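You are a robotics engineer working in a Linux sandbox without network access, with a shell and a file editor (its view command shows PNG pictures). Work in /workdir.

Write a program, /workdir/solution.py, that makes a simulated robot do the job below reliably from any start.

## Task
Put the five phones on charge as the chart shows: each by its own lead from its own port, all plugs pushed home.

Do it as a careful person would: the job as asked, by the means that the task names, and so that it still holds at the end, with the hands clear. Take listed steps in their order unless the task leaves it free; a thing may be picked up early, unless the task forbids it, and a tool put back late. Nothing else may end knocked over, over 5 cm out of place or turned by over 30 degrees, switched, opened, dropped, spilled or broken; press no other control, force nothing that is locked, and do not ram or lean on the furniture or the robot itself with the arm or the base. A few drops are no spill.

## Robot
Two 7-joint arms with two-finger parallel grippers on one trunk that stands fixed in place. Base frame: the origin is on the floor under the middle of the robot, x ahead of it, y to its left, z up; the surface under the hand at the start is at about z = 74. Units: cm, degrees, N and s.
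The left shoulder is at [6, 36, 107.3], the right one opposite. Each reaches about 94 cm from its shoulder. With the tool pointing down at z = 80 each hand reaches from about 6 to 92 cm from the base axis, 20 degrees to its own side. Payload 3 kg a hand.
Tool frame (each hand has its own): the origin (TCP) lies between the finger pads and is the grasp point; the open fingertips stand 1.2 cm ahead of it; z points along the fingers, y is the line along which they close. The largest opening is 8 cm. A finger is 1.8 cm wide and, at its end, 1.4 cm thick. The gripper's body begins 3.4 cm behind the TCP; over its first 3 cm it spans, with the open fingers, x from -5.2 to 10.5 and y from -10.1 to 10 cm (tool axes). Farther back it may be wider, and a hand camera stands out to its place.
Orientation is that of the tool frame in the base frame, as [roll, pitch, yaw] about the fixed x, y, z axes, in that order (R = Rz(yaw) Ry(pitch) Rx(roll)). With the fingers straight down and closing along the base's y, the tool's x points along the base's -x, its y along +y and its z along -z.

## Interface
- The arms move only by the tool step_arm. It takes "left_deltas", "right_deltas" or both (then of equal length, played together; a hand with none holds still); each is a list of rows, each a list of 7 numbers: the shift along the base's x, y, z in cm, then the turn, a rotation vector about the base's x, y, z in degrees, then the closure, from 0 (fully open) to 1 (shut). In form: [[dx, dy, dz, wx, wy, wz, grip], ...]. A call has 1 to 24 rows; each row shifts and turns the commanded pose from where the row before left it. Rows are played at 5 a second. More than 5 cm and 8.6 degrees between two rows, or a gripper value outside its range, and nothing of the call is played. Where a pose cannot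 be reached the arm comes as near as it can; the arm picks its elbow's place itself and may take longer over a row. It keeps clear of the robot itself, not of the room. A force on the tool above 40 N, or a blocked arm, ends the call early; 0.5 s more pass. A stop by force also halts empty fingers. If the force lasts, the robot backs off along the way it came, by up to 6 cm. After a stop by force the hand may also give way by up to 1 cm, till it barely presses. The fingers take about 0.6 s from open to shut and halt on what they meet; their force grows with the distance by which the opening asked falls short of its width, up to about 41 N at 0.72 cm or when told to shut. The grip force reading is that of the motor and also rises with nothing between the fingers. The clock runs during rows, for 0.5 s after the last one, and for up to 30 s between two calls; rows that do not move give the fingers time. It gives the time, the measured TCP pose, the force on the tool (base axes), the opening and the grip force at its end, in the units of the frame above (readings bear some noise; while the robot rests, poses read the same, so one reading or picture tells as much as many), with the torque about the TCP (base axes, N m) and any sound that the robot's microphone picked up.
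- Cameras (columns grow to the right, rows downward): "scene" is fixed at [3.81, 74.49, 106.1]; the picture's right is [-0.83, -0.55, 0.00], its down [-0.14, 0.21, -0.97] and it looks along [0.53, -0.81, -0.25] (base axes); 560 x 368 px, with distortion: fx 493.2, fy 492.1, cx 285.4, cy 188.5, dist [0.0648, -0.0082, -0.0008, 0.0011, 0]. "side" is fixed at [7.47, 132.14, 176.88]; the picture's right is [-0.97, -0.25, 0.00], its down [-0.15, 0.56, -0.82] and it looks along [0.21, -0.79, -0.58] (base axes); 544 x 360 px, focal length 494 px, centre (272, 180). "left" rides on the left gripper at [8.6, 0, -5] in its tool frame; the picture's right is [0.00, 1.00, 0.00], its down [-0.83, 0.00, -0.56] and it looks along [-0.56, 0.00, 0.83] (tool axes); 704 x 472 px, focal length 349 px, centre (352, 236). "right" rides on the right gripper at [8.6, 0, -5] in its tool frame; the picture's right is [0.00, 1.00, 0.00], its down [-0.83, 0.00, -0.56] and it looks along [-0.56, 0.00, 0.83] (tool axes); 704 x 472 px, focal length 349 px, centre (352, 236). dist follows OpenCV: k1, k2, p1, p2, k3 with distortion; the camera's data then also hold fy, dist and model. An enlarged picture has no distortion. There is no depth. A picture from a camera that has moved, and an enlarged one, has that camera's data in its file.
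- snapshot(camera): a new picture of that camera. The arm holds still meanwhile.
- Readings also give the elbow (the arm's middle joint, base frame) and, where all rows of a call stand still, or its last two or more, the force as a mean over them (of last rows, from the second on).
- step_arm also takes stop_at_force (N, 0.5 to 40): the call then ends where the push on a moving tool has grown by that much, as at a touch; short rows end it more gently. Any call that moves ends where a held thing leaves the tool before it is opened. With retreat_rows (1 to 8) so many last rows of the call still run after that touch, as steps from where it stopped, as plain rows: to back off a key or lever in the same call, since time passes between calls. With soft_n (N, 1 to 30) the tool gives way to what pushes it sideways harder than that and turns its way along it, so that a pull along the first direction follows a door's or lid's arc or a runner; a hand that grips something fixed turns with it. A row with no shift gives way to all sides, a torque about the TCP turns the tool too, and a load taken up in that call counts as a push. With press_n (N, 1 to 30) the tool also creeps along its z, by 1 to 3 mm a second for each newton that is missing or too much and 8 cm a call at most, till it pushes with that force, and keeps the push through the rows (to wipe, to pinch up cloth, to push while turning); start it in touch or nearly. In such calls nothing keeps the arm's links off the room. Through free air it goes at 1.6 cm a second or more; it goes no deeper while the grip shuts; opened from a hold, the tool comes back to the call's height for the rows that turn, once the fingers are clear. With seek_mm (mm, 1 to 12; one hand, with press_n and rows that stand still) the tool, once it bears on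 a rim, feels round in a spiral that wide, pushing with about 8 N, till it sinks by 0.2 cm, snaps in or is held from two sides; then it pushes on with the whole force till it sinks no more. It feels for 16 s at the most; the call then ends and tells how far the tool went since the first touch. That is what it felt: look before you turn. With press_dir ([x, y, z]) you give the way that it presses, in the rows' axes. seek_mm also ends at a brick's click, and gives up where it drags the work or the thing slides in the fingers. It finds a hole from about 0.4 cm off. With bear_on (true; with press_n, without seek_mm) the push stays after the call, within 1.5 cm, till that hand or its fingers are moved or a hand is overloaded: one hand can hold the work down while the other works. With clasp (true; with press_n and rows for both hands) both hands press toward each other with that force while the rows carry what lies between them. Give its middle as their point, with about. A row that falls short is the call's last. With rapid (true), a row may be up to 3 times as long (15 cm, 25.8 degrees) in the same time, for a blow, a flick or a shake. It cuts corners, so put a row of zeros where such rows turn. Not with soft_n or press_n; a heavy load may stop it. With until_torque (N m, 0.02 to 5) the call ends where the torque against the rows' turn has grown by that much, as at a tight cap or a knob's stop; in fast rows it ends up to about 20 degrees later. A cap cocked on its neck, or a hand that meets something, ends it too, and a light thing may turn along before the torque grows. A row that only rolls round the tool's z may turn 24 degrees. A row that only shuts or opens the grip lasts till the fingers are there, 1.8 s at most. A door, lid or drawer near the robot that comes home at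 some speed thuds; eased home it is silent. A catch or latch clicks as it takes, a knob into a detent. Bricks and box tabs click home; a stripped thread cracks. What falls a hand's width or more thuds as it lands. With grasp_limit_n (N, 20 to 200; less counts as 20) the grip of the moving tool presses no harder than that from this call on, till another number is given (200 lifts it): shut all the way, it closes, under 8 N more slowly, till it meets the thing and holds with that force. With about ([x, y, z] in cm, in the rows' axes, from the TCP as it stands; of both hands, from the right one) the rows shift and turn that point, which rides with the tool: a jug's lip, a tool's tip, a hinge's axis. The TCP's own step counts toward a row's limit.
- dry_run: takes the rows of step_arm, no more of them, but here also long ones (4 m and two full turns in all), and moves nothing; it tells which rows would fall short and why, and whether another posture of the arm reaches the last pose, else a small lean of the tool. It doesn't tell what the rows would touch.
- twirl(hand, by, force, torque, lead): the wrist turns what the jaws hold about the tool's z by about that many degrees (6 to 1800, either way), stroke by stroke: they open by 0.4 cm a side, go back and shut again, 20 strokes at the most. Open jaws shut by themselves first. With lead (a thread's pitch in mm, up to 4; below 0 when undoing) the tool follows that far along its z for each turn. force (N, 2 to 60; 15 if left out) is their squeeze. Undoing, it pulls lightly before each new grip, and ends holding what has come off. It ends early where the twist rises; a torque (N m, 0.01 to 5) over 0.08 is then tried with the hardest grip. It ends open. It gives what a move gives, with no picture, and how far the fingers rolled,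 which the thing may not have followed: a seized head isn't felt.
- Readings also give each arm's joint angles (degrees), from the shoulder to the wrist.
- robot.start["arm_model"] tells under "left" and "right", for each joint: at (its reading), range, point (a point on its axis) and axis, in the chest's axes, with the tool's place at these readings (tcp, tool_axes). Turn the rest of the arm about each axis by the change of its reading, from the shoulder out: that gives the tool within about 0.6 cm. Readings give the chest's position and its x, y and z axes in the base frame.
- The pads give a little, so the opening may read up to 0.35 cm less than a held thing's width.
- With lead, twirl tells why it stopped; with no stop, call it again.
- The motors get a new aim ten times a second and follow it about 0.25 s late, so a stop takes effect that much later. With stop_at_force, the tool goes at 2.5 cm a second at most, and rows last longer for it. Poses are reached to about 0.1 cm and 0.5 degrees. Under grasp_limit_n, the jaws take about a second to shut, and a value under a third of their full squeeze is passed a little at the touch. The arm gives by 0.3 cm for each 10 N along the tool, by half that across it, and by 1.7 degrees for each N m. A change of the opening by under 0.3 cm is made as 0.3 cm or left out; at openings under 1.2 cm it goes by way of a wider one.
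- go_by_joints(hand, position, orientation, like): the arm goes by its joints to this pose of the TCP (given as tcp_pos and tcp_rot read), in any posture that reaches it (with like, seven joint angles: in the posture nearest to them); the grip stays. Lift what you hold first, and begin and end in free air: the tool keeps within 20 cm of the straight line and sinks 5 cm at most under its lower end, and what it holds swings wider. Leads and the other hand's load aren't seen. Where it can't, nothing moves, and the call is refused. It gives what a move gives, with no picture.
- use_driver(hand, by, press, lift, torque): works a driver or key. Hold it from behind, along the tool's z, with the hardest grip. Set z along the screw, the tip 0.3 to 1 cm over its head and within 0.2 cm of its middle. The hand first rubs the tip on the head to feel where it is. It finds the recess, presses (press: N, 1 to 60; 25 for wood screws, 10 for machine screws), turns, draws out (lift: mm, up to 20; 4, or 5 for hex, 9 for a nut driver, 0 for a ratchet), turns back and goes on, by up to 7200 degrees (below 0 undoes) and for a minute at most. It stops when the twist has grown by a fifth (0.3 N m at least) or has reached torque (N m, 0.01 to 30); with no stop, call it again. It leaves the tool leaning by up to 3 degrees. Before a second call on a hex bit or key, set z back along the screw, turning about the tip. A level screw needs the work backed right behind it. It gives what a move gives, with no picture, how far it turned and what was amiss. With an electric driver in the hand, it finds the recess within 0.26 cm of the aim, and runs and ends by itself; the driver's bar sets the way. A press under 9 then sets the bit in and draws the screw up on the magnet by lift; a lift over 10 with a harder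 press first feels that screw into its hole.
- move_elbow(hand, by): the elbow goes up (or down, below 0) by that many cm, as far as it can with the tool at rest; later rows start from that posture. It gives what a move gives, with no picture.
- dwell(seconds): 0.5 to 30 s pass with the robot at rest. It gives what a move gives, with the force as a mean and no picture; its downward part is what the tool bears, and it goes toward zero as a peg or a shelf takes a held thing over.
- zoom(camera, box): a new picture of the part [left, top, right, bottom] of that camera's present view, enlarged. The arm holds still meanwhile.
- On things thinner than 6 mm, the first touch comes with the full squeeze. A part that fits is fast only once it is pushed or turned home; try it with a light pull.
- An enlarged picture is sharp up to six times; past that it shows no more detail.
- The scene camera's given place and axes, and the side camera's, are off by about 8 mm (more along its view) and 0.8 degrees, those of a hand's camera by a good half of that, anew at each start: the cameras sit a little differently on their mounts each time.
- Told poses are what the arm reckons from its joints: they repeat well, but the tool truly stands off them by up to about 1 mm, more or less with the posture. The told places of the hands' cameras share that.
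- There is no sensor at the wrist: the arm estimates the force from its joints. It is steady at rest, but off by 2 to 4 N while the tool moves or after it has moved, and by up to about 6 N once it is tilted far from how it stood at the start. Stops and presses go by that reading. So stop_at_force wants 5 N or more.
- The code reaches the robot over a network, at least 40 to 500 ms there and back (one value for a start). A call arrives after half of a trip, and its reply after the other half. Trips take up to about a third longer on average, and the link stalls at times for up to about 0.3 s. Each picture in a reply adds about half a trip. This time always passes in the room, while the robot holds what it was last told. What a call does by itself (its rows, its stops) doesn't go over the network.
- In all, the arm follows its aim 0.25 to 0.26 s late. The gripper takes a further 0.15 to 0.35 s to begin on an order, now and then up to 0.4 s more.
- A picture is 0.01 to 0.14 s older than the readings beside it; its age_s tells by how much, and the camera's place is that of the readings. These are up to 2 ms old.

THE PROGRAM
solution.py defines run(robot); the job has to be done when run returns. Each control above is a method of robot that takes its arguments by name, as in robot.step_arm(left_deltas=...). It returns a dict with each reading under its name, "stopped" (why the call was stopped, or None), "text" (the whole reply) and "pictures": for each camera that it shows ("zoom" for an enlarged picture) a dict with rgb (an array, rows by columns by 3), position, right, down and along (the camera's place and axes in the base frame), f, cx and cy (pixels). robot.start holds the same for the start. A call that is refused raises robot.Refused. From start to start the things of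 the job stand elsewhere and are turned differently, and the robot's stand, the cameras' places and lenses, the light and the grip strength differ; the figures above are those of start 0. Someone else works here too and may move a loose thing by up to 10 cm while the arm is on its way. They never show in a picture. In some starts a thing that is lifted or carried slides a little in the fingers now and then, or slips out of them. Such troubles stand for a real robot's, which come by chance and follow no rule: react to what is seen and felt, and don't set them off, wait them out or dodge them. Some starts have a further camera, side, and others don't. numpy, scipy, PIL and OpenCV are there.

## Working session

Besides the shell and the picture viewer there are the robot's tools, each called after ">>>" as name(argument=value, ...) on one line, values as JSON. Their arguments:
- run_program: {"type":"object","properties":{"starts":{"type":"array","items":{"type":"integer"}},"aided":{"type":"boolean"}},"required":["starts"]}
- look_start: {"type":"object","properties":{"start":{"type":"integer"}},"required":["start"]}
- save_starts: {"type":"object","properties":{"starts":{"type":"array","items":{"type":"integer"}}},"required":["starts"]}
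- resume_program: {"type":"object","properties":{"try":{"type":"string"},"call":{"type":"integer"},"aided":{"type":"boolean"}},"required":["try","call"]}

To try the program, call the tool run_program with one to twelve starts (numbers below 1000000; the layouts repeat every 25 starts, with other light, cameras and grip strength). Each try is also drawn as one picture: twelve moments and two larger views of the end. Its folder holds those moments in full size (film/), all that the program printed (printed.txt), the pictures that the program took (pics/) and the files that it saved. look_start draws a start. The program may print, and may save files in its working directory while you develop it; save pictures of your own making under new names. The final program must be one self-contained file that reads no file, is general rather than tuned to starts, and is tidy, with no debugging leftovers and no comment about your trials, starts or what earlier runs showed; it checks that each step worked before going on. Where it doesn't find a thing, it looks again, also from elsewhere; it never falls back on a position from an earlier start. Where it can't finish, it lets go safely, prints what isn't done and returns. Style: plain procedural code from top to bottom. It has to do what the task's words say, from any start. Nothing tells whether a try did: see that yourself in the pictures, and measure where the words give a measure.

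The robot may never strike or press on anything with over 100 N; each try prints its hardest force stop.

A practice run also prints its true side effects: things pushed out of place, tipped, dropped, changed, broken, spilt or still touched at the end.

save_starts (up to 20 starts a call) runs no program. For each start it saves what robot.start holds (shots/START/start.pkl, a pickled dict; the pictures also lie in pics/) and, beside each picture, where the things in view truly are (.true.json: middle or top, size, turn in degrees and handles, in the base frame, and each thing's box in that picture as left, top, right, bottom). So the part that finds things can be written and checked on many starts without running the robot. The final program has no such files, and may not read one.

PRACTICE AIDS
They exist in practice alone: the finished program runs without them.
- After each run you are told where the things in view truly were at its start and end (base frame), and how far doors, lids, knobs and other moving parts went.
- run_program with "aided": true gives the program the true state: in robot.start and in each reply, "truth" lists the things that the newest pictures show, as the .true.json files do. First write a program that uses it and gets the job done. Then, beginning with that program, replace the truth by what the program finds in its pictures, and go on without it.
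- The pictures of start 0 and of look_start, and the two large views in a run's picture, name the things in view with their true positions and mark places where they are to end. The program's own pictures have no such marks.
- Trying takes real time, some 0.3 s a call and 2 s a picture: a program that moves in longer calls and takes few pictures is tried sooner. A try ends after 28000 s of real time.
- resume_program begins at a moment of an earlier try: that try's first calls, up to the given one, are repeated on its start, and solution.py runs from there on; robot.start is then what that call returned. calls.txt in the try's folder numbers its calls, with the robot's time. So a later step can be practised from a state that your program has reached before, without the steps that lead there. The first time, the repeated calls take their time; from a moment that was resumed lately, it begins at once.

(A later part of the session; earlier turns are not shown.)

```bash
cd /workdir && cat src/c_fixed.py src/d_leads.py
```

```text
# ---------------------------------------------------------------- cameras, phones, charger and chart

def pad_corner(pic, inward):
    """Slopes of the rays to a finger pad's innermost point and to the edge at its tip, or None."""
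    light = cv2.GaussianBlur(pic["rgb"].astype(np.float32).max(2), (0, 0), 1.5)
    dark, bright = np.percentile(light, [8, 70])
    pad = cv2.morphologyEx((light < dark + 0.4 * (bright - dark)).astype(np.uint8), cv2.MORPH_OPEN,
                           np.ones((15, 15), np.uint8))
    count, labels, stats, _ = cv2.connectedComponentsWithStats(pad)
    if count < 2:
        return None
    pad = labels == 1 + np.argmax(stats[1:, cv2.CC_STAT_AREA])
    top = np.argmax(pad.any(1))
    columns = np.nonzero(pad[top:top + int(0.13 * pic["f"])].any(0))[0]
    inner = columns.max() if inward > 0 else columns.min()
    span = (inner - inward * np.linspace(0.05, 0.09, 20) * pic["f"]).astype(int)
    if top < 3 or not 3 < inner < pad.shape[1] - 4 or span.min() < 0 or span.max() >= pad.shape[1]:
        return None
    edge = np.median(np.argmax(pad[:, span], axis=0))
    return (inner - pic["cx"]) / pic["f"], (edge - pic["cy"]) / pic["f"]


def mount_error(first, second):
    """Where a hand camera truly sits (right, down, along, roll), from pictures of its two open pads."""
    a, b = pad_corner(first, 1), pad_corner(second, -1)
    if a is None or b is None:
        return None
    depth = FULL_OPENING / (b[0] - a[0])
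    along = PAD_DEPTH - depth
    error = np.array([-depth * (a[0] + b[0]) / 2, PAD_EDGE_DROP - (PAD_EDGE_DEPTH - along) * (a[1] + b[1]) / 2,
                      along, (a[1] - b[1]) / (b[0] - a[0] + 0.14)])
    error[0] += error[3] * 3.9
    return error if (np.abs(error) < [1.4, 1.4, 2.6, 0.035]).all() else None


def case_template(step):
    """Weights that answer to the near end of a phone's case seen from above; anchored at its socket."""
    x, y = np.meshgrid(np.arange(-1.0, 6.0, step), np.arange(-4.4, 4.41, step), indexing="ij")
    ahead, aside = 1.0 - x, np.abs(y) - 2.5
    outside = np.hypot(np.maximum(ahead, 0), np.maximum(aside, 0)) + np.minimum(np.maximum(ahead, aside), 0) - 1.0
    parts = []
    for part in (x < 0.9, (x > 1.5) & (y > 0), (x > 1.5) & (y < 0)):
        ring = part & (outside < 0.0) & (outside > -0.4)
        flank = part & (((outside > 0.25) & (outside < 0.7)) | ((outside < -0.65) & (outside > -1.1)))
        parts.append((ring / ring.sum() - flank / flank.sum()).astype(np.float32))
    return parts, (int(round(4.4 / step)), int(round(1.0 / step)))


def find_phones(pics):
    """Rough socket place of each phone that the pictures from above show, by its case's colour."""
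    step = 0.1
    xs, ys = np.arange(35.0, 92.0, step), np.arange(-70.0, 70.0, step)
    parts, anchor = case_template(step)
    found = {}
    for pic in pics:
        tone = tones(sample(pic["rgb"], project(pic, grid_points(xs, ys, PHONE_TOP - 0.1))), pic["table"])
        for name, wanted in PHONE_TONES.items():
            if name == "grey":
                neutral = ramp(np.hypot(tone[..., 1] - wanted[1], tone[..., 2] - wanted[2]), 0.2, 0.08)
                share = np.nan_to_num(neutral * ramp(tone[..., 0], -0.8, -0.25))
            else:
                share = ramp(hue_share(tone, wanted, 16.0), 0.35, 0.8)
            answers = np.array([cv2.filter2D(share.astype(np.float32), -1, part, anchor=anchor) for part in parts])
            score = (answers.min(0) + answers.mean(0)) / 2
            i, j = np.unravel_index(score.argmax(), score.shape)
            if score[i, j] > max(0.25, found.get(name, (0.0,))[0]):
                found[name] = (float(score[i, j]), np.array([xs[i], ys[j], SOCKET_Z]))
    return {name: place for name, (_, place) in found.items()}


def find_ports(pic, front, middle):
    """Rough places of the charger's five ports, from left to right, in a picture of its face; or None."""
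    step = 0.05
    xs, ys = front + np.arange(-5.0, 5.0, step), middle + np.arange(-14.0, 14.0, step)
    light = np.log(pic["rgb"].astype(np.float32).mean(2) + 4)
    level = {rise: np.nan_to_num(sample(light, project(pic, grid_points(xs, ys, SOCKET_Z + rise))))
             for rise in (-0.9, -0.5, -0.15, 0.15, 0.5)}
    inside = cv2.dilate(cv2.blur(np.maximum(level[-0.15], level[0.15]), (5, 1)), np.ones((1, 15), np.uint8))
    beside = cv2.blur((level[-0.15] + level[0.15]) / 2, (5, 1))
    around = [cv2.blur(level[rise], (21, 1)) for rise in (-0.9, -0.5, 0.5)]
    darker = np.min(around + [np.roll(beside, 19, 1), np.roll(beside, -19, 1)], axis=0) - inside
    darker = np.clip(darker, -0.1, 0.3)
    best = (0.05, None)
    for yaw in np.arange(-12.0, 12.1, 1.0):
        offsets = np.outer(PORT_PITCH * np.arange(2, -3, -1), heading(yaw + 90))
        score = np.mean([np.roll(darker, -np.round(o[:2] / step).astype(int), (0, 1)) for o in offsets], axis=0)
        score = cv2.GaussianBlur(score, (0, 0), 1.5)
        i, j = np.unravel_index(score.argmax(), score.shape)
        if score[i, j] > best[0]:
            best = (score[i, j], np.array([xs[i], ys[j], SOCKET_Z]) + offsets)
    return best[1]


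def sight_socket(pic, place, kind, search):
    """Point of a socket's face, close to place, at which the picture shows its hole, and how clear that is."""
    step = 0.01
    size = PLUGS[kind]
    half = np.array(size["hole"]) / 2
    across, upward = (np.arange(-reach, reach, step) for reach in half + size["rim"] + search + 0.05)
    points = place + across[:, None] * heading(90) + upward[:, None, None] * UP
    face = cv2.GaussianBlur(np.log(sample(pic["rgb"], project(pic, points)) + 12), (0, 0), 1.2)
    edges = []
    for axis, window in ((1, (1, int(1.5 * half[1] / step))), (0, (int(1.5 * half[0] / step), 1))):
        slope = cv2.blur(np.nan_to_num(np.gradient(face, axis=axis)), window)
        edges.append(np.sqrt(np.linalg.norm(slope, axis=2) + 1e-4))
    sides = []
    for axis, edge, reach in ((1, edges[0], half[0]), (0, edges[1], half[1])):
        for sign in (-1, 1):
            sides.append(sum(np.roll(edge, sign * int(round(r / step)), axis) for r in (reach, reach + size["rim"])))
    score = np.mean(sides, axis=0) + 0.5 * np.min(sides, axis=0)
    inner = np.ix_(np.abs(upward) <= search, np.abs(across) <= search)
    score = cv2.GaussianBlur(score, (0, 0), 1.0)[inner]
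    i, j = np.unravel_index(score.argmax(), score.shape)
    return points[inner][i, j], float(score[i, j] / np.median(score))


def at_height(pic, point, z):
    """The point of the camera's ray through point that lies at height z."""
    ray = point - pic["position"]
    return pic["position"] + ray * (z - pic["position"][2]) / ray[2]


def port_boxes(tone):
    """The chart's five dark port labels, top row first, as (middle, half of the long side) in pixels."""
    light = cv2.GaussianBlur(tone[..., 0], (0, 0), 0.8)
    paper = cv2.morphologyEx(light, cv2.MORPH_CLOSE, np.ones((45, 45), np.uint8))
    dark = (light < paper - 0.6) & (np.hypot(tone[..., 1], tone[..., 2]) < 0.45)
    boxes = []
    for outline in cv2.findContours(dark.astype(np.uint8), cv2.RETR_LIST, cv2.CHAIN_APPROX_SIMPLE)[0]:
        middle, (a, b), angle = cv2.minAreaRect(outline)
        if a < b:
            a, b, angle = b, a, angle + 90
        axis = heading(angle)[:2] * np.sign(heading(angle)[0])
        if 40 < a < 160 and 1.8 < a / max(b, 1) < 3.6 and axis[0] > 0.9 and cv2.contourArea(outline) > 0.8 * a * b:
            boxes.append((np.array(middle), axis * a / 2))
    for middle, half in boxes:
        column = [box for box in boxes if abs(box[0][0] - middle[0]) < 1.2 * half[0]
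                  and abs(box[0][1] - middle[1]) < 3.2 * half[0]]
        column.sort(key=lambda box: -box[0][1])
        if len(column) == 4:
            last, half = 2 * column[3][0] - column[2][0], column[3][1]
            even = np.ptp(np.diff([box[0][1] for box in column])) < 0.3 * half[0]
            if even and np.mean(sample(dark, last + np.outer(np.linspace(-0.9, 0.9, 40), half)) > 0.5) > 0.4:
                column.append((last, half))
        if len(column) == 5:
            return column
    return None


def read_chart(pic):
    """(lead, phone) for ports 1 to 5, from the colours drawn in each row of the chart; or None."""
    tone = tones(pic["rgb"], pic["table"])
    boxes = port_boxes(tone)
    if boxes is None:
        return None
    columns = []
    for palette, plain, start, end in ((LEAD_TONES, "white", 1.1, 4.0), (PHONE_TONES, "grey", 4.5, 6.5)):
        names = list(palette)
        shares = np.zeros((5, 5))
        for row, (middle, half) in enumerate(boxes):
            along, across = np.meshgrid(np.linspace(start, end, 90), np.linspace(-0.4, 0.4, 25))
            band = sample(tone, middle - along[..., None] * half + across[..., None] * [-half[1], half[0]])
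            shares[row] = [0.0 if name == plain else np.mean(hue_share(band, palette[name]) > 0.55) for name in names]
        rows, chosen = linear_sum_assignment(-shares)
        if np.sort(shares[rows, chosen])[1] < 0.04:
            return None
        columns.append([names[k] for k in chosen])
    return list(zip(*columns))



# ---------------------------------------------------------------- leads on the table

def fixture_boxes(job):
    """The phones, their racks and the charger, as (lowest corner, highest corner)."""
    boxes = []
    for x, y, _ in job.phones.values():
        boxes.append(([x, y - 3.5, SOCKET_Z - 0.7], [x + 15, y + 3.5, PHONE_TOP]))
        boxes.append(([x + 1.4, y - 4.6, TABLE], [x + 15, y + 4.6, PHONE_TOP]))
    low, high = job.ports.min(0), job.ports.max(0)
    boxes.append(([low[0], low[1] - 2.6, TABLE], [high[0] + 12, high[1] + 2.6, CHARGER_TOP]))
    boxes.append(([low[0] + 1, low[1] - 6, TABLE], [high[0] + 12, high[1] + 6, TABLE + 0.6]))
    return np.array(boxes)


def seated_box(job, end, tail):
    """The room that a plug takes up in its socket, with so many cm behind its body."""
    size = PLUGS[end[1]]
    half = np.array([0.0, size["width"], size["height"]]) / 2
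    return np.array([job.sockets[end] - half - [BODY + tail, 0, 0], job.sockets[end] + half])


def hidden_by(pic, boxes):
    """Mask of the pixels that show the hand's own fingers or one of the boxes."""
    hidden = np.zeros(pic["rgb"].shape[:2], np.uint8)
    fingertip = project(pic, pic["pose"][:3] + hand_turn(*pic["pose"][3:]).apply([0.95, 0, TIP]))
    hidden[max(int(fingertip[1] - 0.05 * pic["f"]), 0):] = 1
    for low, high in boxes:
        corners = np.array(np.meshgrid(*zip(low - 0.25, high + 0.25))).reshape(3, -1).T
        corners = np.clip(project(pic, corners), -1e4, 1e4).astype(np.int32)
        cv2.fillConvexPoly(hidden, cv2.convexHull(corners), 1)
    return hidden


def lead_shares(tone):
    shares = {lead: hue_share(tone, wanted) for lead, wanted in LEAD_TONES.items() if lead != "white"}
    tint = np.hypot(tone[..., 1] - LEAD_TONES["white"][1], tone[..., 2] - LEAD_TONES["white"][2])
    shares["white"] = np.nan_to_num(ramp(tone[..., 0], 0.04, 0.24) * ramp(tint, 0.24, 0.16))
    return shares


def table_edge(pic, front):
    """x of the table's near edge, from a picture taken above it."""
    xs = front + np.arange(-36.0, -15.0, 0.1)
    strip = sample(pic["rgb"], project(pic, grid_points(xs, pic["position"][1] + np.arange(-16.0, 16.0, 0.2), TABLE)))
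    tone = median_filter(np.median(np.nan_to_num(tones(strip, pic["table"])), axis=1), (31, 1)) * [0.4, 1, 1]
    jump = np.linalg.norm(tone[6:] - tone[:-6], axis=1)
    steps = np.nonzero(jump > max(0.1, 0.4 * jump.max()))[0]
    return float(xs[steps.max()] + 0.1 if len(steps) else xs[0])


def top_view(job, pics, low, high, step, height=0.6):
    """Map of a part of the table: for each lead, how much of its colour each cell shows."""
    xs, ys = np.arange(low[0], high[0], step), np.arange(low[1], high[1], step)
    points = grid_points(xs, ys, TABLE + height)
    boxes = list(fixture_boxes(job)) + [seated_box(job, end, 0.3) for end in job.seated]
    tone = np.full(points.shape, np.nan, np.float32)
    nearest = np.full(points.shape[:2], np.inf)
    for pic in pics:
        pixels = project(pic, points)
        seen = (sample(hidden_by(pic, boxes), pixels) < 0.01) & (points[..., 0] > job.edge + 0.3)
        if seen.sum() < 100:
            continue
        rgb = sample(cv2.GaussianBlur(pic["rgb"].astype(np.float32), (0, 0), pic["f"] / 700), pixels)
        closest = distance_transform_edt(~seen, return_distances=False, return_indices=True)
        coarse = cv2.resize(rgb[tuple(closest)], None, fx=step / 0.3, fy=step / 0.3, interpolation=cv2.INTER_AREA)
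        table = cv2.medianBlur(np.pad(coarse, ((11, 11), (11, 11), (0, 0)), "reflect").astype(np.uint8), 23)
        table = cv2.resize(cv2.blur(table.astype(np.float32), (3, 3))[11:-11, 11:-11], seen.shape[::-1])
        aside = np.where(seen, np.abs(points[..., 1] - pic["position"][1]), np.inf)
        tone[aside < nearest] = tones(rgb, table + 0.5)[aside < nearest]
        nearest = np.minimum(nearest, aside)
    return SimpleNamespace(points=points, step=step, shares=lead_shares(tone), seen=np.isfinite(nearest))


def read_map(view, layer, points):
    cells = (np.asarray(points)[..., :2] - view.points[0, 0, :2]) / view.step
    return np.nan_to_num(sample(layer, cells[..., ::-1]))


def laid_out(place, yaw, along, across):
    """Grid of points about place, with rows along the heading yaw and columns across it."""
    return place + np.asarray(along)[:, None, None] * heading(yaw) + np.asarray(across)[:, None] * heading(yaw + 90)


def plug_template(width, step):
    """Weights for a plug seen from above: its body and tail count for it, a cable past its nose against."""
    fine = step / 4
    along, across = np.meshgrid(np.arange(-3.2, 3.2, fine) + fine / 2, np.arange(-1.0, 1.0, fine) + fine / 2,
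                                indexing="ij")
    half = np.select([along > 2.2, along > BODY / 2, along > -BODY / 2, along > -2.1], [0.22, 0, width / 2, 0.28], 0.15)
    weights = ((np.abs(across) < half) * np.where(along > 2.2, -1, 1)).astype(np.float32)
    return cv2.resize(weights, None, fx=0.25, fy=0.25, interpolation=cv2.INTER_AREA) * step ** 2


def fit_plug(view, lead, near):
    """The plug outline that best matches the lead's colour about a point."""
    own = view.shares[lead]
    covered = np.max([share for name, share in view.shares.items() if name != lead], axis=0)
    value = np.where(view.seen, 2 * own - 1 + 0.8 * (1 - own) * ramp(covered, 0.4, 0.8), 0.0)
    along, across = np.arange(-4.4, 4.4, view.step), np.arange(-1.8, 1.8, view.step)
    best = SimpleNamespace(score=-np.inf, yaw=0.0)
    for turns, widths in ((np.arange(0, 360, 10), (0.85, 1.3, 1.6)), (np.arange(-8, 9), np.arange(0.8, 1.81, 0.1))):
        templates = [plug_template(width, view.step) for width in widths]
        for yaw in best.yaw + turns:
            points = laid_out(near, yaw, along, across)
            patch = read_map(view, value, points)
            for width, template in zip(widths, templates):
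                _, score, _, (j, i) = cv2.minMaxLoc(cv2.matchTemplate(patch, template, cv2.TM_CCORR))
                if score > best.score:
                    place = (points[i, j] + points[i + template.shape[0] - 1, j + template.shape[1] - 1]) / 2
                    best = SimpleNamespace(lead=lead, score=score, place=place, yaw=wrap(yaw), width=width)
    return best


def find_plugs(view):
    """The loose plugs in a map, the clearest first."""
    plugs = []
    for lead, share in view.shares.items():
        thick = cv2.GaussianBlur(share.astype(np.float32), (0, 0), 0.45 / view.step)
        own = []
        for _ in range(5):
            peak = view.points[np.unravel_index(thick.argmax(), thick.shape)]
            if thick.max() < 0.48:
                break
            plug = fit_plug(view, lead, peak)
            thick[np.linalg.norm(view.points - peak, axis=2) < 2.0] = 0
            if plug.score > PLUG_SCORE and all(np.linalg.norm(plug.place - other.place) > 2.0 for other in own):
                own.append(plug)
        plugs += own
    return sorted(plugs, key=lambda plug: -plug.score)
```

```bash
cd /workdir && cat src/d_plug_in_hand.py src/e_survey.py; cat build.py ov.py
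```

```text
# ---------------------------------------------------------------- a plug in the fingers

def ring(x, width, height, corner, count):
    """Points evenly round a rounded rectangle across a plug's axis, and the outline's direction at each."""
    angle = np.radians(np.arange(0.5, 361.0))
    outline = np.stack([np.sign(wave) * (side / 2 - corner) + corner * wave
                        for wave, side in ((np.cos(angle), width), (np.sin(angle), height))])
    length = np.r_[0, np.cumsum(np.linalg.norm(np.diff(outline), axis=0))]
    marks = np.linspace(0, length[-1], count, endpoint=False)
    points, further = (np.stack([np.full(count, x)] + [np.interp(marks + on, length, part) for part in outline], 1)
                       for on in (0, 0.01))
    return points, (further - points) / 0.01


def plug_edges(kind, roll):
    """The edges of a plug that show from behind and above, as (weight, points, directions) about its middle."""
    width, height, rear = PLUGS[kind]["width"], PLUGS[kind]["height"], -BODY / 2
    parts = ((1.5, ring(rear + BEVEL, width, height, CORNER, 48), (-0.3, 2)),
             (1.0, ring(rear + BEVEL, width, height, CORNER, 48), (-2, -0.3)),
             (1.0, ring(rear, width - 2 * BEVEL, height - 2 * BEVEL, CORNER - BEVEL, 48), (-2, 0.1)),
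             (1.5, ring(-rear - BEVEL, width, height, CORNER, 48), (-2, -0.5)),
             (0.7, ring(rear - SLEEVE, 2 * SLEEVE_RADIUS, 2 * SLEEVE_RADIUS, SLEEVE_RADIUS, 20), (-2, 0.1)))
    edges = []
    for weight, outline, (least, most) in parts:
        points, directions = (turned(roll=roll).apply(part) for part in outline)
        shown = (least < directions[:, 1]) & (directions[:, 1] < most)
        shown &= (directions[:, 1] < 0.1) | (np.abs(points[:, 1]) > 0.4)
        edges.append((weight, points[shown], directions[shown]))
    return edges


def edge_strength(pic, tensor, points, directions, middles):
    """How strong the picture's edges are along the given ones, for each of the plug's supposed middles."""
    along = project(pic, middles.mean(0) + points + 0.01 * directions) - project(pic, middles.mean(0) + points)
    u, v = (along / np.linalg.norm(along, axis=1)[:, None]).T
    seen = np.nan_to_num(sample(tensor, project(pic, middles[:, None] + points)))
    return np.maximum(seen[..., 0] * v * v - 2 * seen[..., 1] * u * v + seen[..., 2] * u * u, 0) ** 0.25


def fit_held_plug(first, pic, kind, rolls=range(-45, 46, 15)):
    """Pose of a held plug relative to the hand, from the edges that two of its pictures have in common."""
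    back, place = turned(*pic["pose"][3:]).inv(), pic["pose"][:3]
    pic = dict(pic, position=back.apply(pic["position"] - place), **{axis: back.apply(pic[axis]) for axis in AXES})
    (down, right), (down_too, right_too) = (
        np.gradient(cv2.GaussianBlur(np.log(one["rgb"] + np.float32(12)), (0, 0), 1.0), axis=(0, 1))
        for one in (first, pic))
    sharp = np.stack([right * right_too, (right * down_too + down * right_too) / 2, down * down_too], -1).sum(2)
    across = np.maximum((cv2.blur(down, (41, 1)) * cv2.blur(down_too, (41, 1))).sum(2), 0) ** 0.25
    best = np.array([GRIP_BACK, 0, -0.9, 0, 0, 0])
    ray = (best[:3] - pic["position"]) / np.linalg.norm(best[:3] - pic["position"])
    axes = np.array([ray, np.cross(ray, heading(90)), heading(90)])
    stages = ((2.0, (0.3, 0.04, 0.07), (4, 22, 1), np.arange(-22, 23, 2), rolls),
              (0.8, (0.1, 0.02, 0.03), (4, 5, 3), np.arange(-3, 4), (-5, 0, 5)),
              (0.3, (0.04, 0.01, 0.01), (4, 3, 3), np.arange(-1, 1.1, 0.5), (0,)))
    for blur, steps, counts, pitches, turns in stages:
        tensor, most = cv2.GaussianBlur(sharp, (0, 0), blur), -np.inf
        shifts = np.meshgrid(*(step * np.arange(-count, count + 1) for step, count in zip(steps, counts)))
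        middles, pitches = best[:3] + np.reshape(shifts, (3, -1)).T @ axes, best[4] + pitches
        for roll in best[5] + np.array(turns):
            edges = plug_edges(kind, roll)
            back_line = np.outer(np.arange(-0.8, 0.95, 0.05), heading(0)) + UP * PLUGS[kind]["height"] / 2
            for pitch in pitches:
                turn = turned(0, pitch)
                score = sum(weight * edge_strength(pic, tensor, turn.apply(points), turn.apply(ways), middles).mean(1)
                            for weight, points, ways in edges)
                score -= np.nan_to_num(sample(across, project(pic, middles[:, None] + turn.apply(back_line)))).max(1)
                if score.max() > most:
                    most, best = score.max(), pose_at(middles[score.argmax()], 0, pitch, roll)
    return best


# ---------------------------------------------------------------- getting to know the bench

def overview_poses(job):
    """Poses from which the two hand cameras see the table in front of the phones between them."""
    return {hand: camera_over([job.front - 15, job.middle + 22 * SIDE[hand], TABLE + 36], -25.0) for hand in HANDS}


def park(job, hand):
    """Takes a hand up and aside, so that the other one has the whole table."""
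    swing(job, hand, pose_at([50.0, SIDE[hand] * max(32.0, SIDE[hand] * job.middle + 30), TABLE + 52]))


def look_from(job, poses):
    """Takes the hands to their poses, the lower one first; gives their pictures from there."""
    for hand in sorted(poses, key=lambda hand: hand_pose(job, hand)[2]):
        swing(job, hand, poses[hand])
    return [picture(job, hand) for hand in poses]


def note_phones(job, found):
    job.phones.update(found)
    places = np.array(list(job.phones.values()))
    job.front = float(np.median(places[:, 0]))
    job.middle = float(places[:, 1].min() + places[:, 1].max()) / 2


def first_look(job):
    """Finds the phones roughly, from wherever the bench stands; True if all were seen."""
    for x, y, pitch in ((50, 0, 0), (50, 0, -14), (54, 8, 0), (54, -8, 0), (50, 8, -14), (50, -8, -14)):
        poses = {hand: pose_at([x, y + 21 * SIDE[hand] - 2, TABLE + 31], 0, pitch) for hand in HANDS}
        pics = look_from(job, poses)
        for hand, pic in zip(HANDS, pics):
            job.table[hand] = pic["table"] = table_colour(pic, 44, 50)
        found = find_phones(pics)
        if found:
            note_phones(job, found)
        if len(job.phones) == len(PHONE_TONES):
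            return True
    return False


def calibrate_cameras(job):
    for shift in (0, -3, 2):
        for hand in [hand for hand in HANDS if not job.mount[hand].any()]:
            swing(job, hand, camera_over([job.front - 20 + shift, job.middle + (22 + shift) * SIDE[hand], TABLE + 28]))
            error = mount_error(*pad_pictures(job, hand))
            if error is not None:
                job.mount[hand] = error


def sight(pic, place, kind, search):
    """A socket's place made exact from a picture of its face; None if its hole isn't clear."""
    for _ in range(2):
        point, clarity = sight_socket(pic, place, kind, search)
        place = at_height(pic, point, SOCKET_Z)
    return place if clarity > 1.4 else None


def survey_phones(job):
    """Finds the phones' sockets from above and then from the front; True if all were seen."""
    pics = look_from(job, overview_poses(job))
    for hand, pic in zip(HANDS, pics):
        job.table[hand] = pic["table"] = table_colour(pic, job.front - 24, job.front - 6)
    job.edge = max(table_edge(pic, job.front) for pic in pics)
    job.resting = find_phones(pics)
    note_phones(job, job.resting)
    wanted = set(job.phones)
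    for back, aside in ((5, 0), (7, 3), (7, -3)):
        groups = {hand: [name for name in wanted if (job.phones[name][1] - job.middle) * SIDE[hand] > 0]
                  for hand in HANDS}
        poses = {hand: pose_at([job.front - back, np.mean([job.phones[name][1] for name in names]) + aside,
                                TABLE + 11], 0, 20) for hand, names in groups.items() if names}
        for hand, pic in zip(poses, look_from(job, poses)):
            for name in groups[hand]:
                place = sight(pic, job.phones[name], "oval", 0.7)
                if place is not None:
                    note_phones(job, {name: place})
                    wanted.remove(name)
        if not wanted:
            break
    return not wanted


def survey_charger(job):
    """Finds the ports in the widest gap between the phones, and reads the chart behind them."""
    ys = np.sort([place[1] for place in job.phones.values()])
    gap = np.argmax(np.diff(ys))
    middle = (ys[gap] + ys[gap + 1]) / 2
    hand, other = HANDS if middle > 0 else HANDS[::-1]
    move(job, other, raised(hand_pose(job, other), TABLE + 20))
    park(job, other)
    for back, aside in ((5, 0), (7, 2), (4, -2)):
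        pic, = look_from(job, {hand: pose_at([job.front - back, middle + aside, TABLE + 12], 0, 20)})
        rough = find_ports(pic, job.front, middle)
        if rough is not None:
            exact = [sight(pic, place, "flat", 0.4) for place in rough]
            misses = [place - guess for place, guess in zip(exact, rough) if place is not None]
            job.ports = rough + (np.median(misses, axis=0) if len(misses) > 2 else 0)
            break
    for back, z, pitch in ((10, 32, 33), (0, 36, 18), (6, 34, 30), (14, 33, 36), (8, 29, 38)):
        pic, = look_from(job, {hand: camera_over([job.front - back, middle, TABLE + z], pitch)})
        job.chart = read_chart(pic)
        if job.chart:
            break
    return job.ports is not None and job.chart is not None


def survey(job):
    """Finds every socket, and which end of which lead belongs in it; gives what wasn't found, if anything."""
    if not first_look(job):
        return "the five phones"
    calibrate_cameras(job)
    survey_phones(job)
    if not survey_charger(job):
        return "the charger's ports or the chart"
    for port, (lead, phone) in zip(job.ports, job.chart):
        job.sockets[lead, "flat"], job.sockets[lead, "oval"] = port, job.phones[phone]
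    return None


def overview(job):
    """Checks the phones and the seated plugs; gives a map of the table before them, with the loose plugs on it."""
    pics = look_from(job, overview_poses(job))
    shifts = {name: place - job.resting[name] for name, place in find_phones(pics).items() if name in job.resting}
    drawn_out = {name: -x for name, (x, y, _) in shifts.items() if -13 < x < -0.55 and abs(y) < 1.0}
    for end in job.snapped:
        shares = [share for share in (seated_share(job, pic, end) for pic in pics) if share is not None]
        if shares and max(shares) < 0.3:
            job.seated.discard(end)
        elif shares and max(shares) > 0.6:
            job.seated.add(end)
    view = top_view(job, pics, [job.edge, job.middle - 54], [job.front + 3, job.middle + 54], 0.1)
    view.plugs, view.drawn_out = find_plugs(view), drawn_out
    return view


def seated_share(job, pic, end):
    """How much of the lead's colour a picture shows where its plug's body belongs; None if that is out of view."""
    body = laid_out(job.sockets[end] + [-1.4, 0, 0.3], 0, np.linspace(-0.6, 0.6, 7), np.linspace(-0.3, 0.3, 5))
    table = laid_out(job.sockets[end] * [1, 1, 0] + [-3, 0, TABLE], 0, np.linspace(-3, 0, 15), np.linspace(-5, 5, 40))
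    body, table = (sample(pic["rgb"], project(pic, points)).reshape(-1, 3) for points in (body, table))
    if np.isnan(table).any() or np.isnan(body).any():
        return None
    return np.mean(lead_shares(tones(body, np.median(table, axis=0)))[end[0]] > 0.4)
import sys,glob,ast,builtins
src=''.join(open(f).read() for f in sorted(glob.glob('/workdir/src/*.py')))
mode=sys.argv[1] if len(sys.argv)>1 else 'dev'
if mode!='final':
    src+=open('/workdir/dev.py').read()
    if mode=='resume':
        D,n=sys.argv[2],int(sys.argv[3]); src+=f"RESUME=({n},{open(f'{D}/s{n:03d}.pkl','rb').read()!r})\n"
    else: src+='RESUME=None\n'
    if sys.argv[-1].startswith('exp'): src+=open(sys.argv[-1]).read()
open('/workdir/solution.py','w').write(src)
import symtable
g={}; exec(compile(src.replace("open('log.txt','w')","None"),'s','exec'),g)
def walk(t):
    for s in t.get_symbols():
        if s.is_global() and s.is_referenced() and s.get_name() not in g and not hasattr(builtins,s.get_name()): print('undefined',s.get_name(),'in',t.get_name())
    for c in t.get_children(): walk(c)
walk(symtable.symtable(src,'s','exec')); print(len(src.split('\n')),'lines')
# ov.py RUN [call,call,...] [cols] : top views at overviews
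import sys,pickle,glob,cv2,numpy as np,re
exec(open('src/a_head.py').read())
from mont import mont
def ortho(l,r,st,step=0.17):
    xs=st['front']+np.arange(5,-31,-step); ys=st['middle']+np.arange(50,-50,-step)
    P=grid_points(xs,ys,74.4)
    a=sample(l['rgb'],project(l,P)); b=sample(r['rgb'],project(r,P))
    im=np.where((P[...,1:2]>st['middle']),a,b)
    return np.nan_to_num(im).astype(np.uint8)[:,:,::-1].copy()
if __name__=='__main__':
    D=sys.argv[1]; ims=[]
    ns=[int(f[-7:-4]) for f in sorted(glob.glob(D+'/s???.pkl'))]
    if len(sys.argv)>2 and sys.argv[2]!='all': ns=[int(k) for k in sys.argv[2].split(',')]
    for n in ns:
        st=pickle.load(open(f'{D}/s{n:03d}.pkl','rb'))
        im=ortho(pickle.load(open(f'{D}/p{n-1:03d}_left.pkl','rb')),pickle.load(open(f'{D}/p{n:03d}_right.pkl','rb')),st)
        cv2.putText(im,str(n),(4,16),0,0.5,(0,0,255),1); ims.append(im)
    cv2.imwrite('view/a.png',mont(ims,int(sys.argv[3]) if len(sys.argv)>3 else 2,1))
```

```bash
cd /workdir && head -40 runs/027_start3200/log.txt | cut -c1-220; echo; head -60 runs/026_start3200/log.txt | cut -c1-220; python3 ov.py runs/027_start3200 28
```

```text
[24 30] survey None {'left': array([ 0.11, -0.2 , -0.66,  0.  ]), 'right': array([-0.28,  0.29, -1.31,  0.01])} [('blue', 'teal'), ('pink', 'yellow'), ('white', 'red'), ('orange', 'grey'), ('green', 'purple')]
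[24 30]   front 56.43181082965699 -6.524137822860821 27.80000000000041
[24 30]    {'red': ((56.66), (23.31)), 'teal': ((56.41), (14.84)), 'yellow': ((56.45), (-19.84)), 'purple': ((56.43), (-28.42)), 'grey': ((55.81), (-36.36))} [56.33  4.66 56.33 -9.74]
[28 35] overview seated 0 b(-6,-12,-90,1.8) w(-20,-23,-83,1.6) p(-1,26,88,1.8) g(-26,15,100,1.6) b(-3,40,90,1.4) o(-17,13,94,1.6) g(-24,-38,-90,1.4) o(-14,-40,-86,1.2) w(-25,30,98,1.2) | 
[28 35] DRAG pink flat [-1.38 26.45  0.6 ]
[28 35]    hold None
[32 41] overview seated 0 b(-6,-12,-90,1.8) w(-20,-23,-83,1.6) p(-1,26,88,1.8) g(-26,15,100,1.6) b(-3,40,90,1.4) o(-17,13,94,1.6) g(-24,-38,-90,1.4) o(-14,-40,-85,1.2) w(-25,30,97,1.2) | 
[32 41] DRAG pink flat [-1.38 26.45  0.6 ]
[32 41]    hold None
[36 47] overview seated 0 b(-6,-12,-90,1.8) p(-1,26,88,1.8) w(-20,-23,-83,1.6) g(-26,15,100,1.6) b(-3,40,90,1.4) o(-17,13,94,1.6) g(-24,-38,-90,1.4) o(-14,-40,-86,1.2) w(-25,30,97,1.2) | 
[36 47] DRAG pink flat [-1.38 26.45  0.6 ]
[36 47]    hold None
[40 53] overview seated 0 b(-6,-12,-90,1.8) w(-20,-23,-83,1.6) p(-1,26,88,1.8) g(-26,15,100,1.6) o(-17,13,94,1.6) b(-3,40,90,1.4) g(-24,-38,-90,1.4) o(-14,-40,-85,1.2) w(-25,30,97,1.2) | 
[40 53] DRAG pink flat [-1.38 26.45  0.6 ]
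[40 53]    hold None
[44 59] overview seated 0 b(-6,-12,-90,1.8) w(-20,-23,-83,1.6) p(-1,27,88,1.8) g(-26,15,100,1.6) b(-3,40,90,1.4) o(-17,13,94,1.6) g(-24,-38,-90,1.4) o(-14,-40,-85,1.2) w(-25,30,97,1.2) | 
[44 59] DRAG pink flat [-1.38 26.55  0.6 ]
[44 59]    hold None
[48 65] overview seated 0 b(-6,-12,-90,1.8) w(-20,-23,-83,1.6) p(-1,26,88,1.8) g(-26,15,100,1.6) b(-3,40,90,1.4) o(-17,13,94,1.6) g(-24,-38,-90,1.4) o(-14,-40,-85,1.2) w(-25,30,97,1.2) | 
[48 65] DRAG pink oval [-0.33 -7.    0.6 ]
[48 65]    hold None
[52 71] overview seated 0 b(-6,-12,-90,1.8) w(-20,-23,-83,1.6) p(-1,26,88,1.8) g(-26,15,100,1.6) o(-17,13,94,1.6) b(-3,40,90,1.4) g(-24,-38,-90,1.4) o(-14,-40,-86,1.2) w(-25,30,97,1.2) | 
[52 71] DRAG pink oval [-0.33 -7.    0.6 ]
[52 71]    hold None
[56 77] overview seated 0 b(-6,-12,-90,1.8) w(-20,-23,-83,1.6) p(-1,27,88,1.8) g(-26,15,100,1.6) b(-3,40,90,1.4) o(-17,13,94,1.6) g(-24,-38,-90,1.4) o(-14,-40,-85,1.2) w(-25,30,97,1.2) | 
[56 77] DRAG pink oval [-0.33 -7.    0.6 ]
[56 77]    hold None
[60 83] overview seated 0 b(-6,-12,-90,1.8) w(-20,-23,-83,1.6) p(-1,26,88,1.8) g(-26,15,100,1.6) b(-3,40,90,1.4) o(-17,13,94,1.6) g(-24,-38,-90,1.4) o(-14,-40,-85,1.2) w(-25,30,97,1.2) | 
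[60 83] DRAG pink oval [-0.33 -7.1   0.6 ]
[60 83]    hold None
[64 89] overview seated 0 b(-6,-12,-90,1.8) w(-20,-23,-83,1.6) p(-1,27,88,1.8) g(-26,15,100,1.6) b(-3,40,90,1.4) o(-17,13,94,1.6) g(-24,-38,-90,1.4) o(-14,-40,-86,1.2) w(-25,30,97,1.2) | 
[64 89] DRAG pink oval [-0.33 -7.    0.6 ]
[64 89]    hold None
[68 95] overview seated 0 b(-6,-12,-90,1.8) w(-20,-23,-83,1.6) p(-1,26,88,1.8) g(-26,15,100,1.6) o(-17,13,94,1.6) b(-3,40,90,1.4) g(-24,-38,-90,1.4) o(-14,-40,-86,1.2) w(-25,30,97,1.2) | 
[68 95] TURN ('green', 'flat') right try 1 True
[76 111]    lower [-26.44  14.43   1.3  100.     0.     0.  ] left 0.28
[77 113]    width 1.5
[78 113]    fit [ 0.28 -0.02 -0.96  1.    0.  ] [(([ 0.39,  0.05, -1.01]), 1)]
[78 113]    held (array([ 0.36, -0.02, -1.06,  1.  ]), -0.1) 29.7
[83 122]    fit [ 0.28 -0.02 -0.96  1.    0.  ] [(([ 0.27,  0.03, -1.02]), 1)]

[32 38] survey None {'left': array([ 0.11, -0.21, -0.68,  0.  ]), 'right': array([0., 0., 0., 0.])} [('blue', 'teal'), ('pink', 'yellow'), ('white', 'red'), ('orange', 'grey'), ('green', 'purple')]
[32 38]   front 55.86709090909121 -6.165466333165034 27.80000000000041
[32 38]    {'red': ((56.43), (23.24)), 'teal': ((56.69), (14.9)), 'yellow': ((55.65), (-20.5)), 'purple': ((55.72), (-28.05)), 'grey': ((55.87), (-35.57))} [ 55.5   -1.64  56.   -16.03]
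[36 42] overview seated 0 b(-6,-13,-90,1.6) p(-1,26,87,1.8) w(-20,-23,-83,1.4) g(-26,14,101,1.6) o(-17,12,93,1.6) b(-3,40,90,1.4) g(-24,-37,-90,1.4) w(-25,30,97,1.2) o(-13,-39,-87,1.2) p(-1,-26,-90,1.4) | 
[36 42] DRAG pink flat [-0.81 26.15  0.6 ]
[36 42]    rough ('left', 'hook', array([-0.01, 22.49,  0.  ]), 3.7)
[40 51]    hold ('left', 'hook', array([-0.08, 22.75,  0.  ]), 3.4)
[43 58]    lower [-0.08 22.75  1.3   0.   22.    0.  ] left 0.14
[44 58]       touch stopped in row 10 (left hand): the force
[49 66] overview seated 0 p(-4,26,90,1.6) b(-6,-13,-90,1.6) w(-20,-23,-84,1.4) g(-26,14,100,1.6) o(-17,12,94,1.6) b(-2,40,79,1.4) g(-24,-37,-90,1.4) w(-24,30,96,1.2) o(-13,-39,-84,1.2) p(-1,-26,-90,1.4) | 
[49 66] DRAG blue flat [ -5.82 -12.55   0.6 ]
[49 66]    rough ('right', 'hook', array([-4.14, -8.83,  0.  ]), 3.7)
[53 77]    hold ('right', 'hook', array([-3.23, -8.45,  0.  ]), 4.2)
[57 83]    lower [-3.23 -8.45  1.3   0.   22.    0.  ] left 0.18
[63 96] overview seated 0 p(-4,26,90,1.8) b(-13,-13,-87,1.6) w(-20,-23,-83,1.4) g(-26,14,100,1.6) o(-17,12,94,1.6) b(-3,39,81,1.4) g(-24,-37,-90,1.4) w(-25,30,97,1.2) o(-13,-39,-86,1.2) p(-1,-26,-90,1.4) | 
[63 96] DRAG pink oval [ -0.82 -25.75   0.6 ]
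[63 96]    rough ('left', 'hook', array([-1.49,  8.99,  0.  ]), 34.8)
[67 106]    hold ('left', 'hook', array([-1.6 ,  9.46,  0.  ]), 35.3)
[70 114]    lower [-1.6   9.46  1.3   0.   22.    0.  ] left 0.09
[76 125] overview seated 0 p(-6,24,50,1.8) b(-13,-12,-90,1.6) g(-26,14,100,1.6) w(-20,-23,-83,1.4) o(-17,12,94,1.6) b(-3,38,77,1.4) g(-24,-37,-90,1.4) w(-24,29,96,1.2) o(-13,-39,-86,1.2) p(-1,-23,-75,1.4) | 
[76 125] DRAG pink oval [ -1.1  -23.46   0.6 ]
[76 125]    rough ('right', 'hook', array([ -1.38, -17.68,   0.  ]), 6.1)
[80 135]    hold ('right', 'hook', array([ -1.78, -14.8 ,   0.  ]), 9.0)
[83 142]    lower [ -1.78 -14.8    1.3    0.    22.     0.  ] left 0.20
[89 157] overview seated 0 b(-15,-12,-90,1.6) p(-6,25,51,1.8) w(-20,-23,-83,1.4) g(-26,14,100,1.6) o(-17,12,94,1.6) b(-3,38,77,1.4) p(-7,-23,-51,1.4) g(-24,-37,-90,1.2) w(-24,30,96,1.2) o(-13,-39,-86,1.2) | 
[89 157] TURN ('green', 'flat') right try 1 True
[97 173]    lower [-26.1   14.08   1.3  100.     0.     0.  ] left 0.30
[98 175]    width 1.5
[99 175]    fit [ 0.83  0.19 -2.29  0.    0.  ] [(([ 0.33,  0.1 , -0.98]), 0)]
[99 175]    held None 30.2
```

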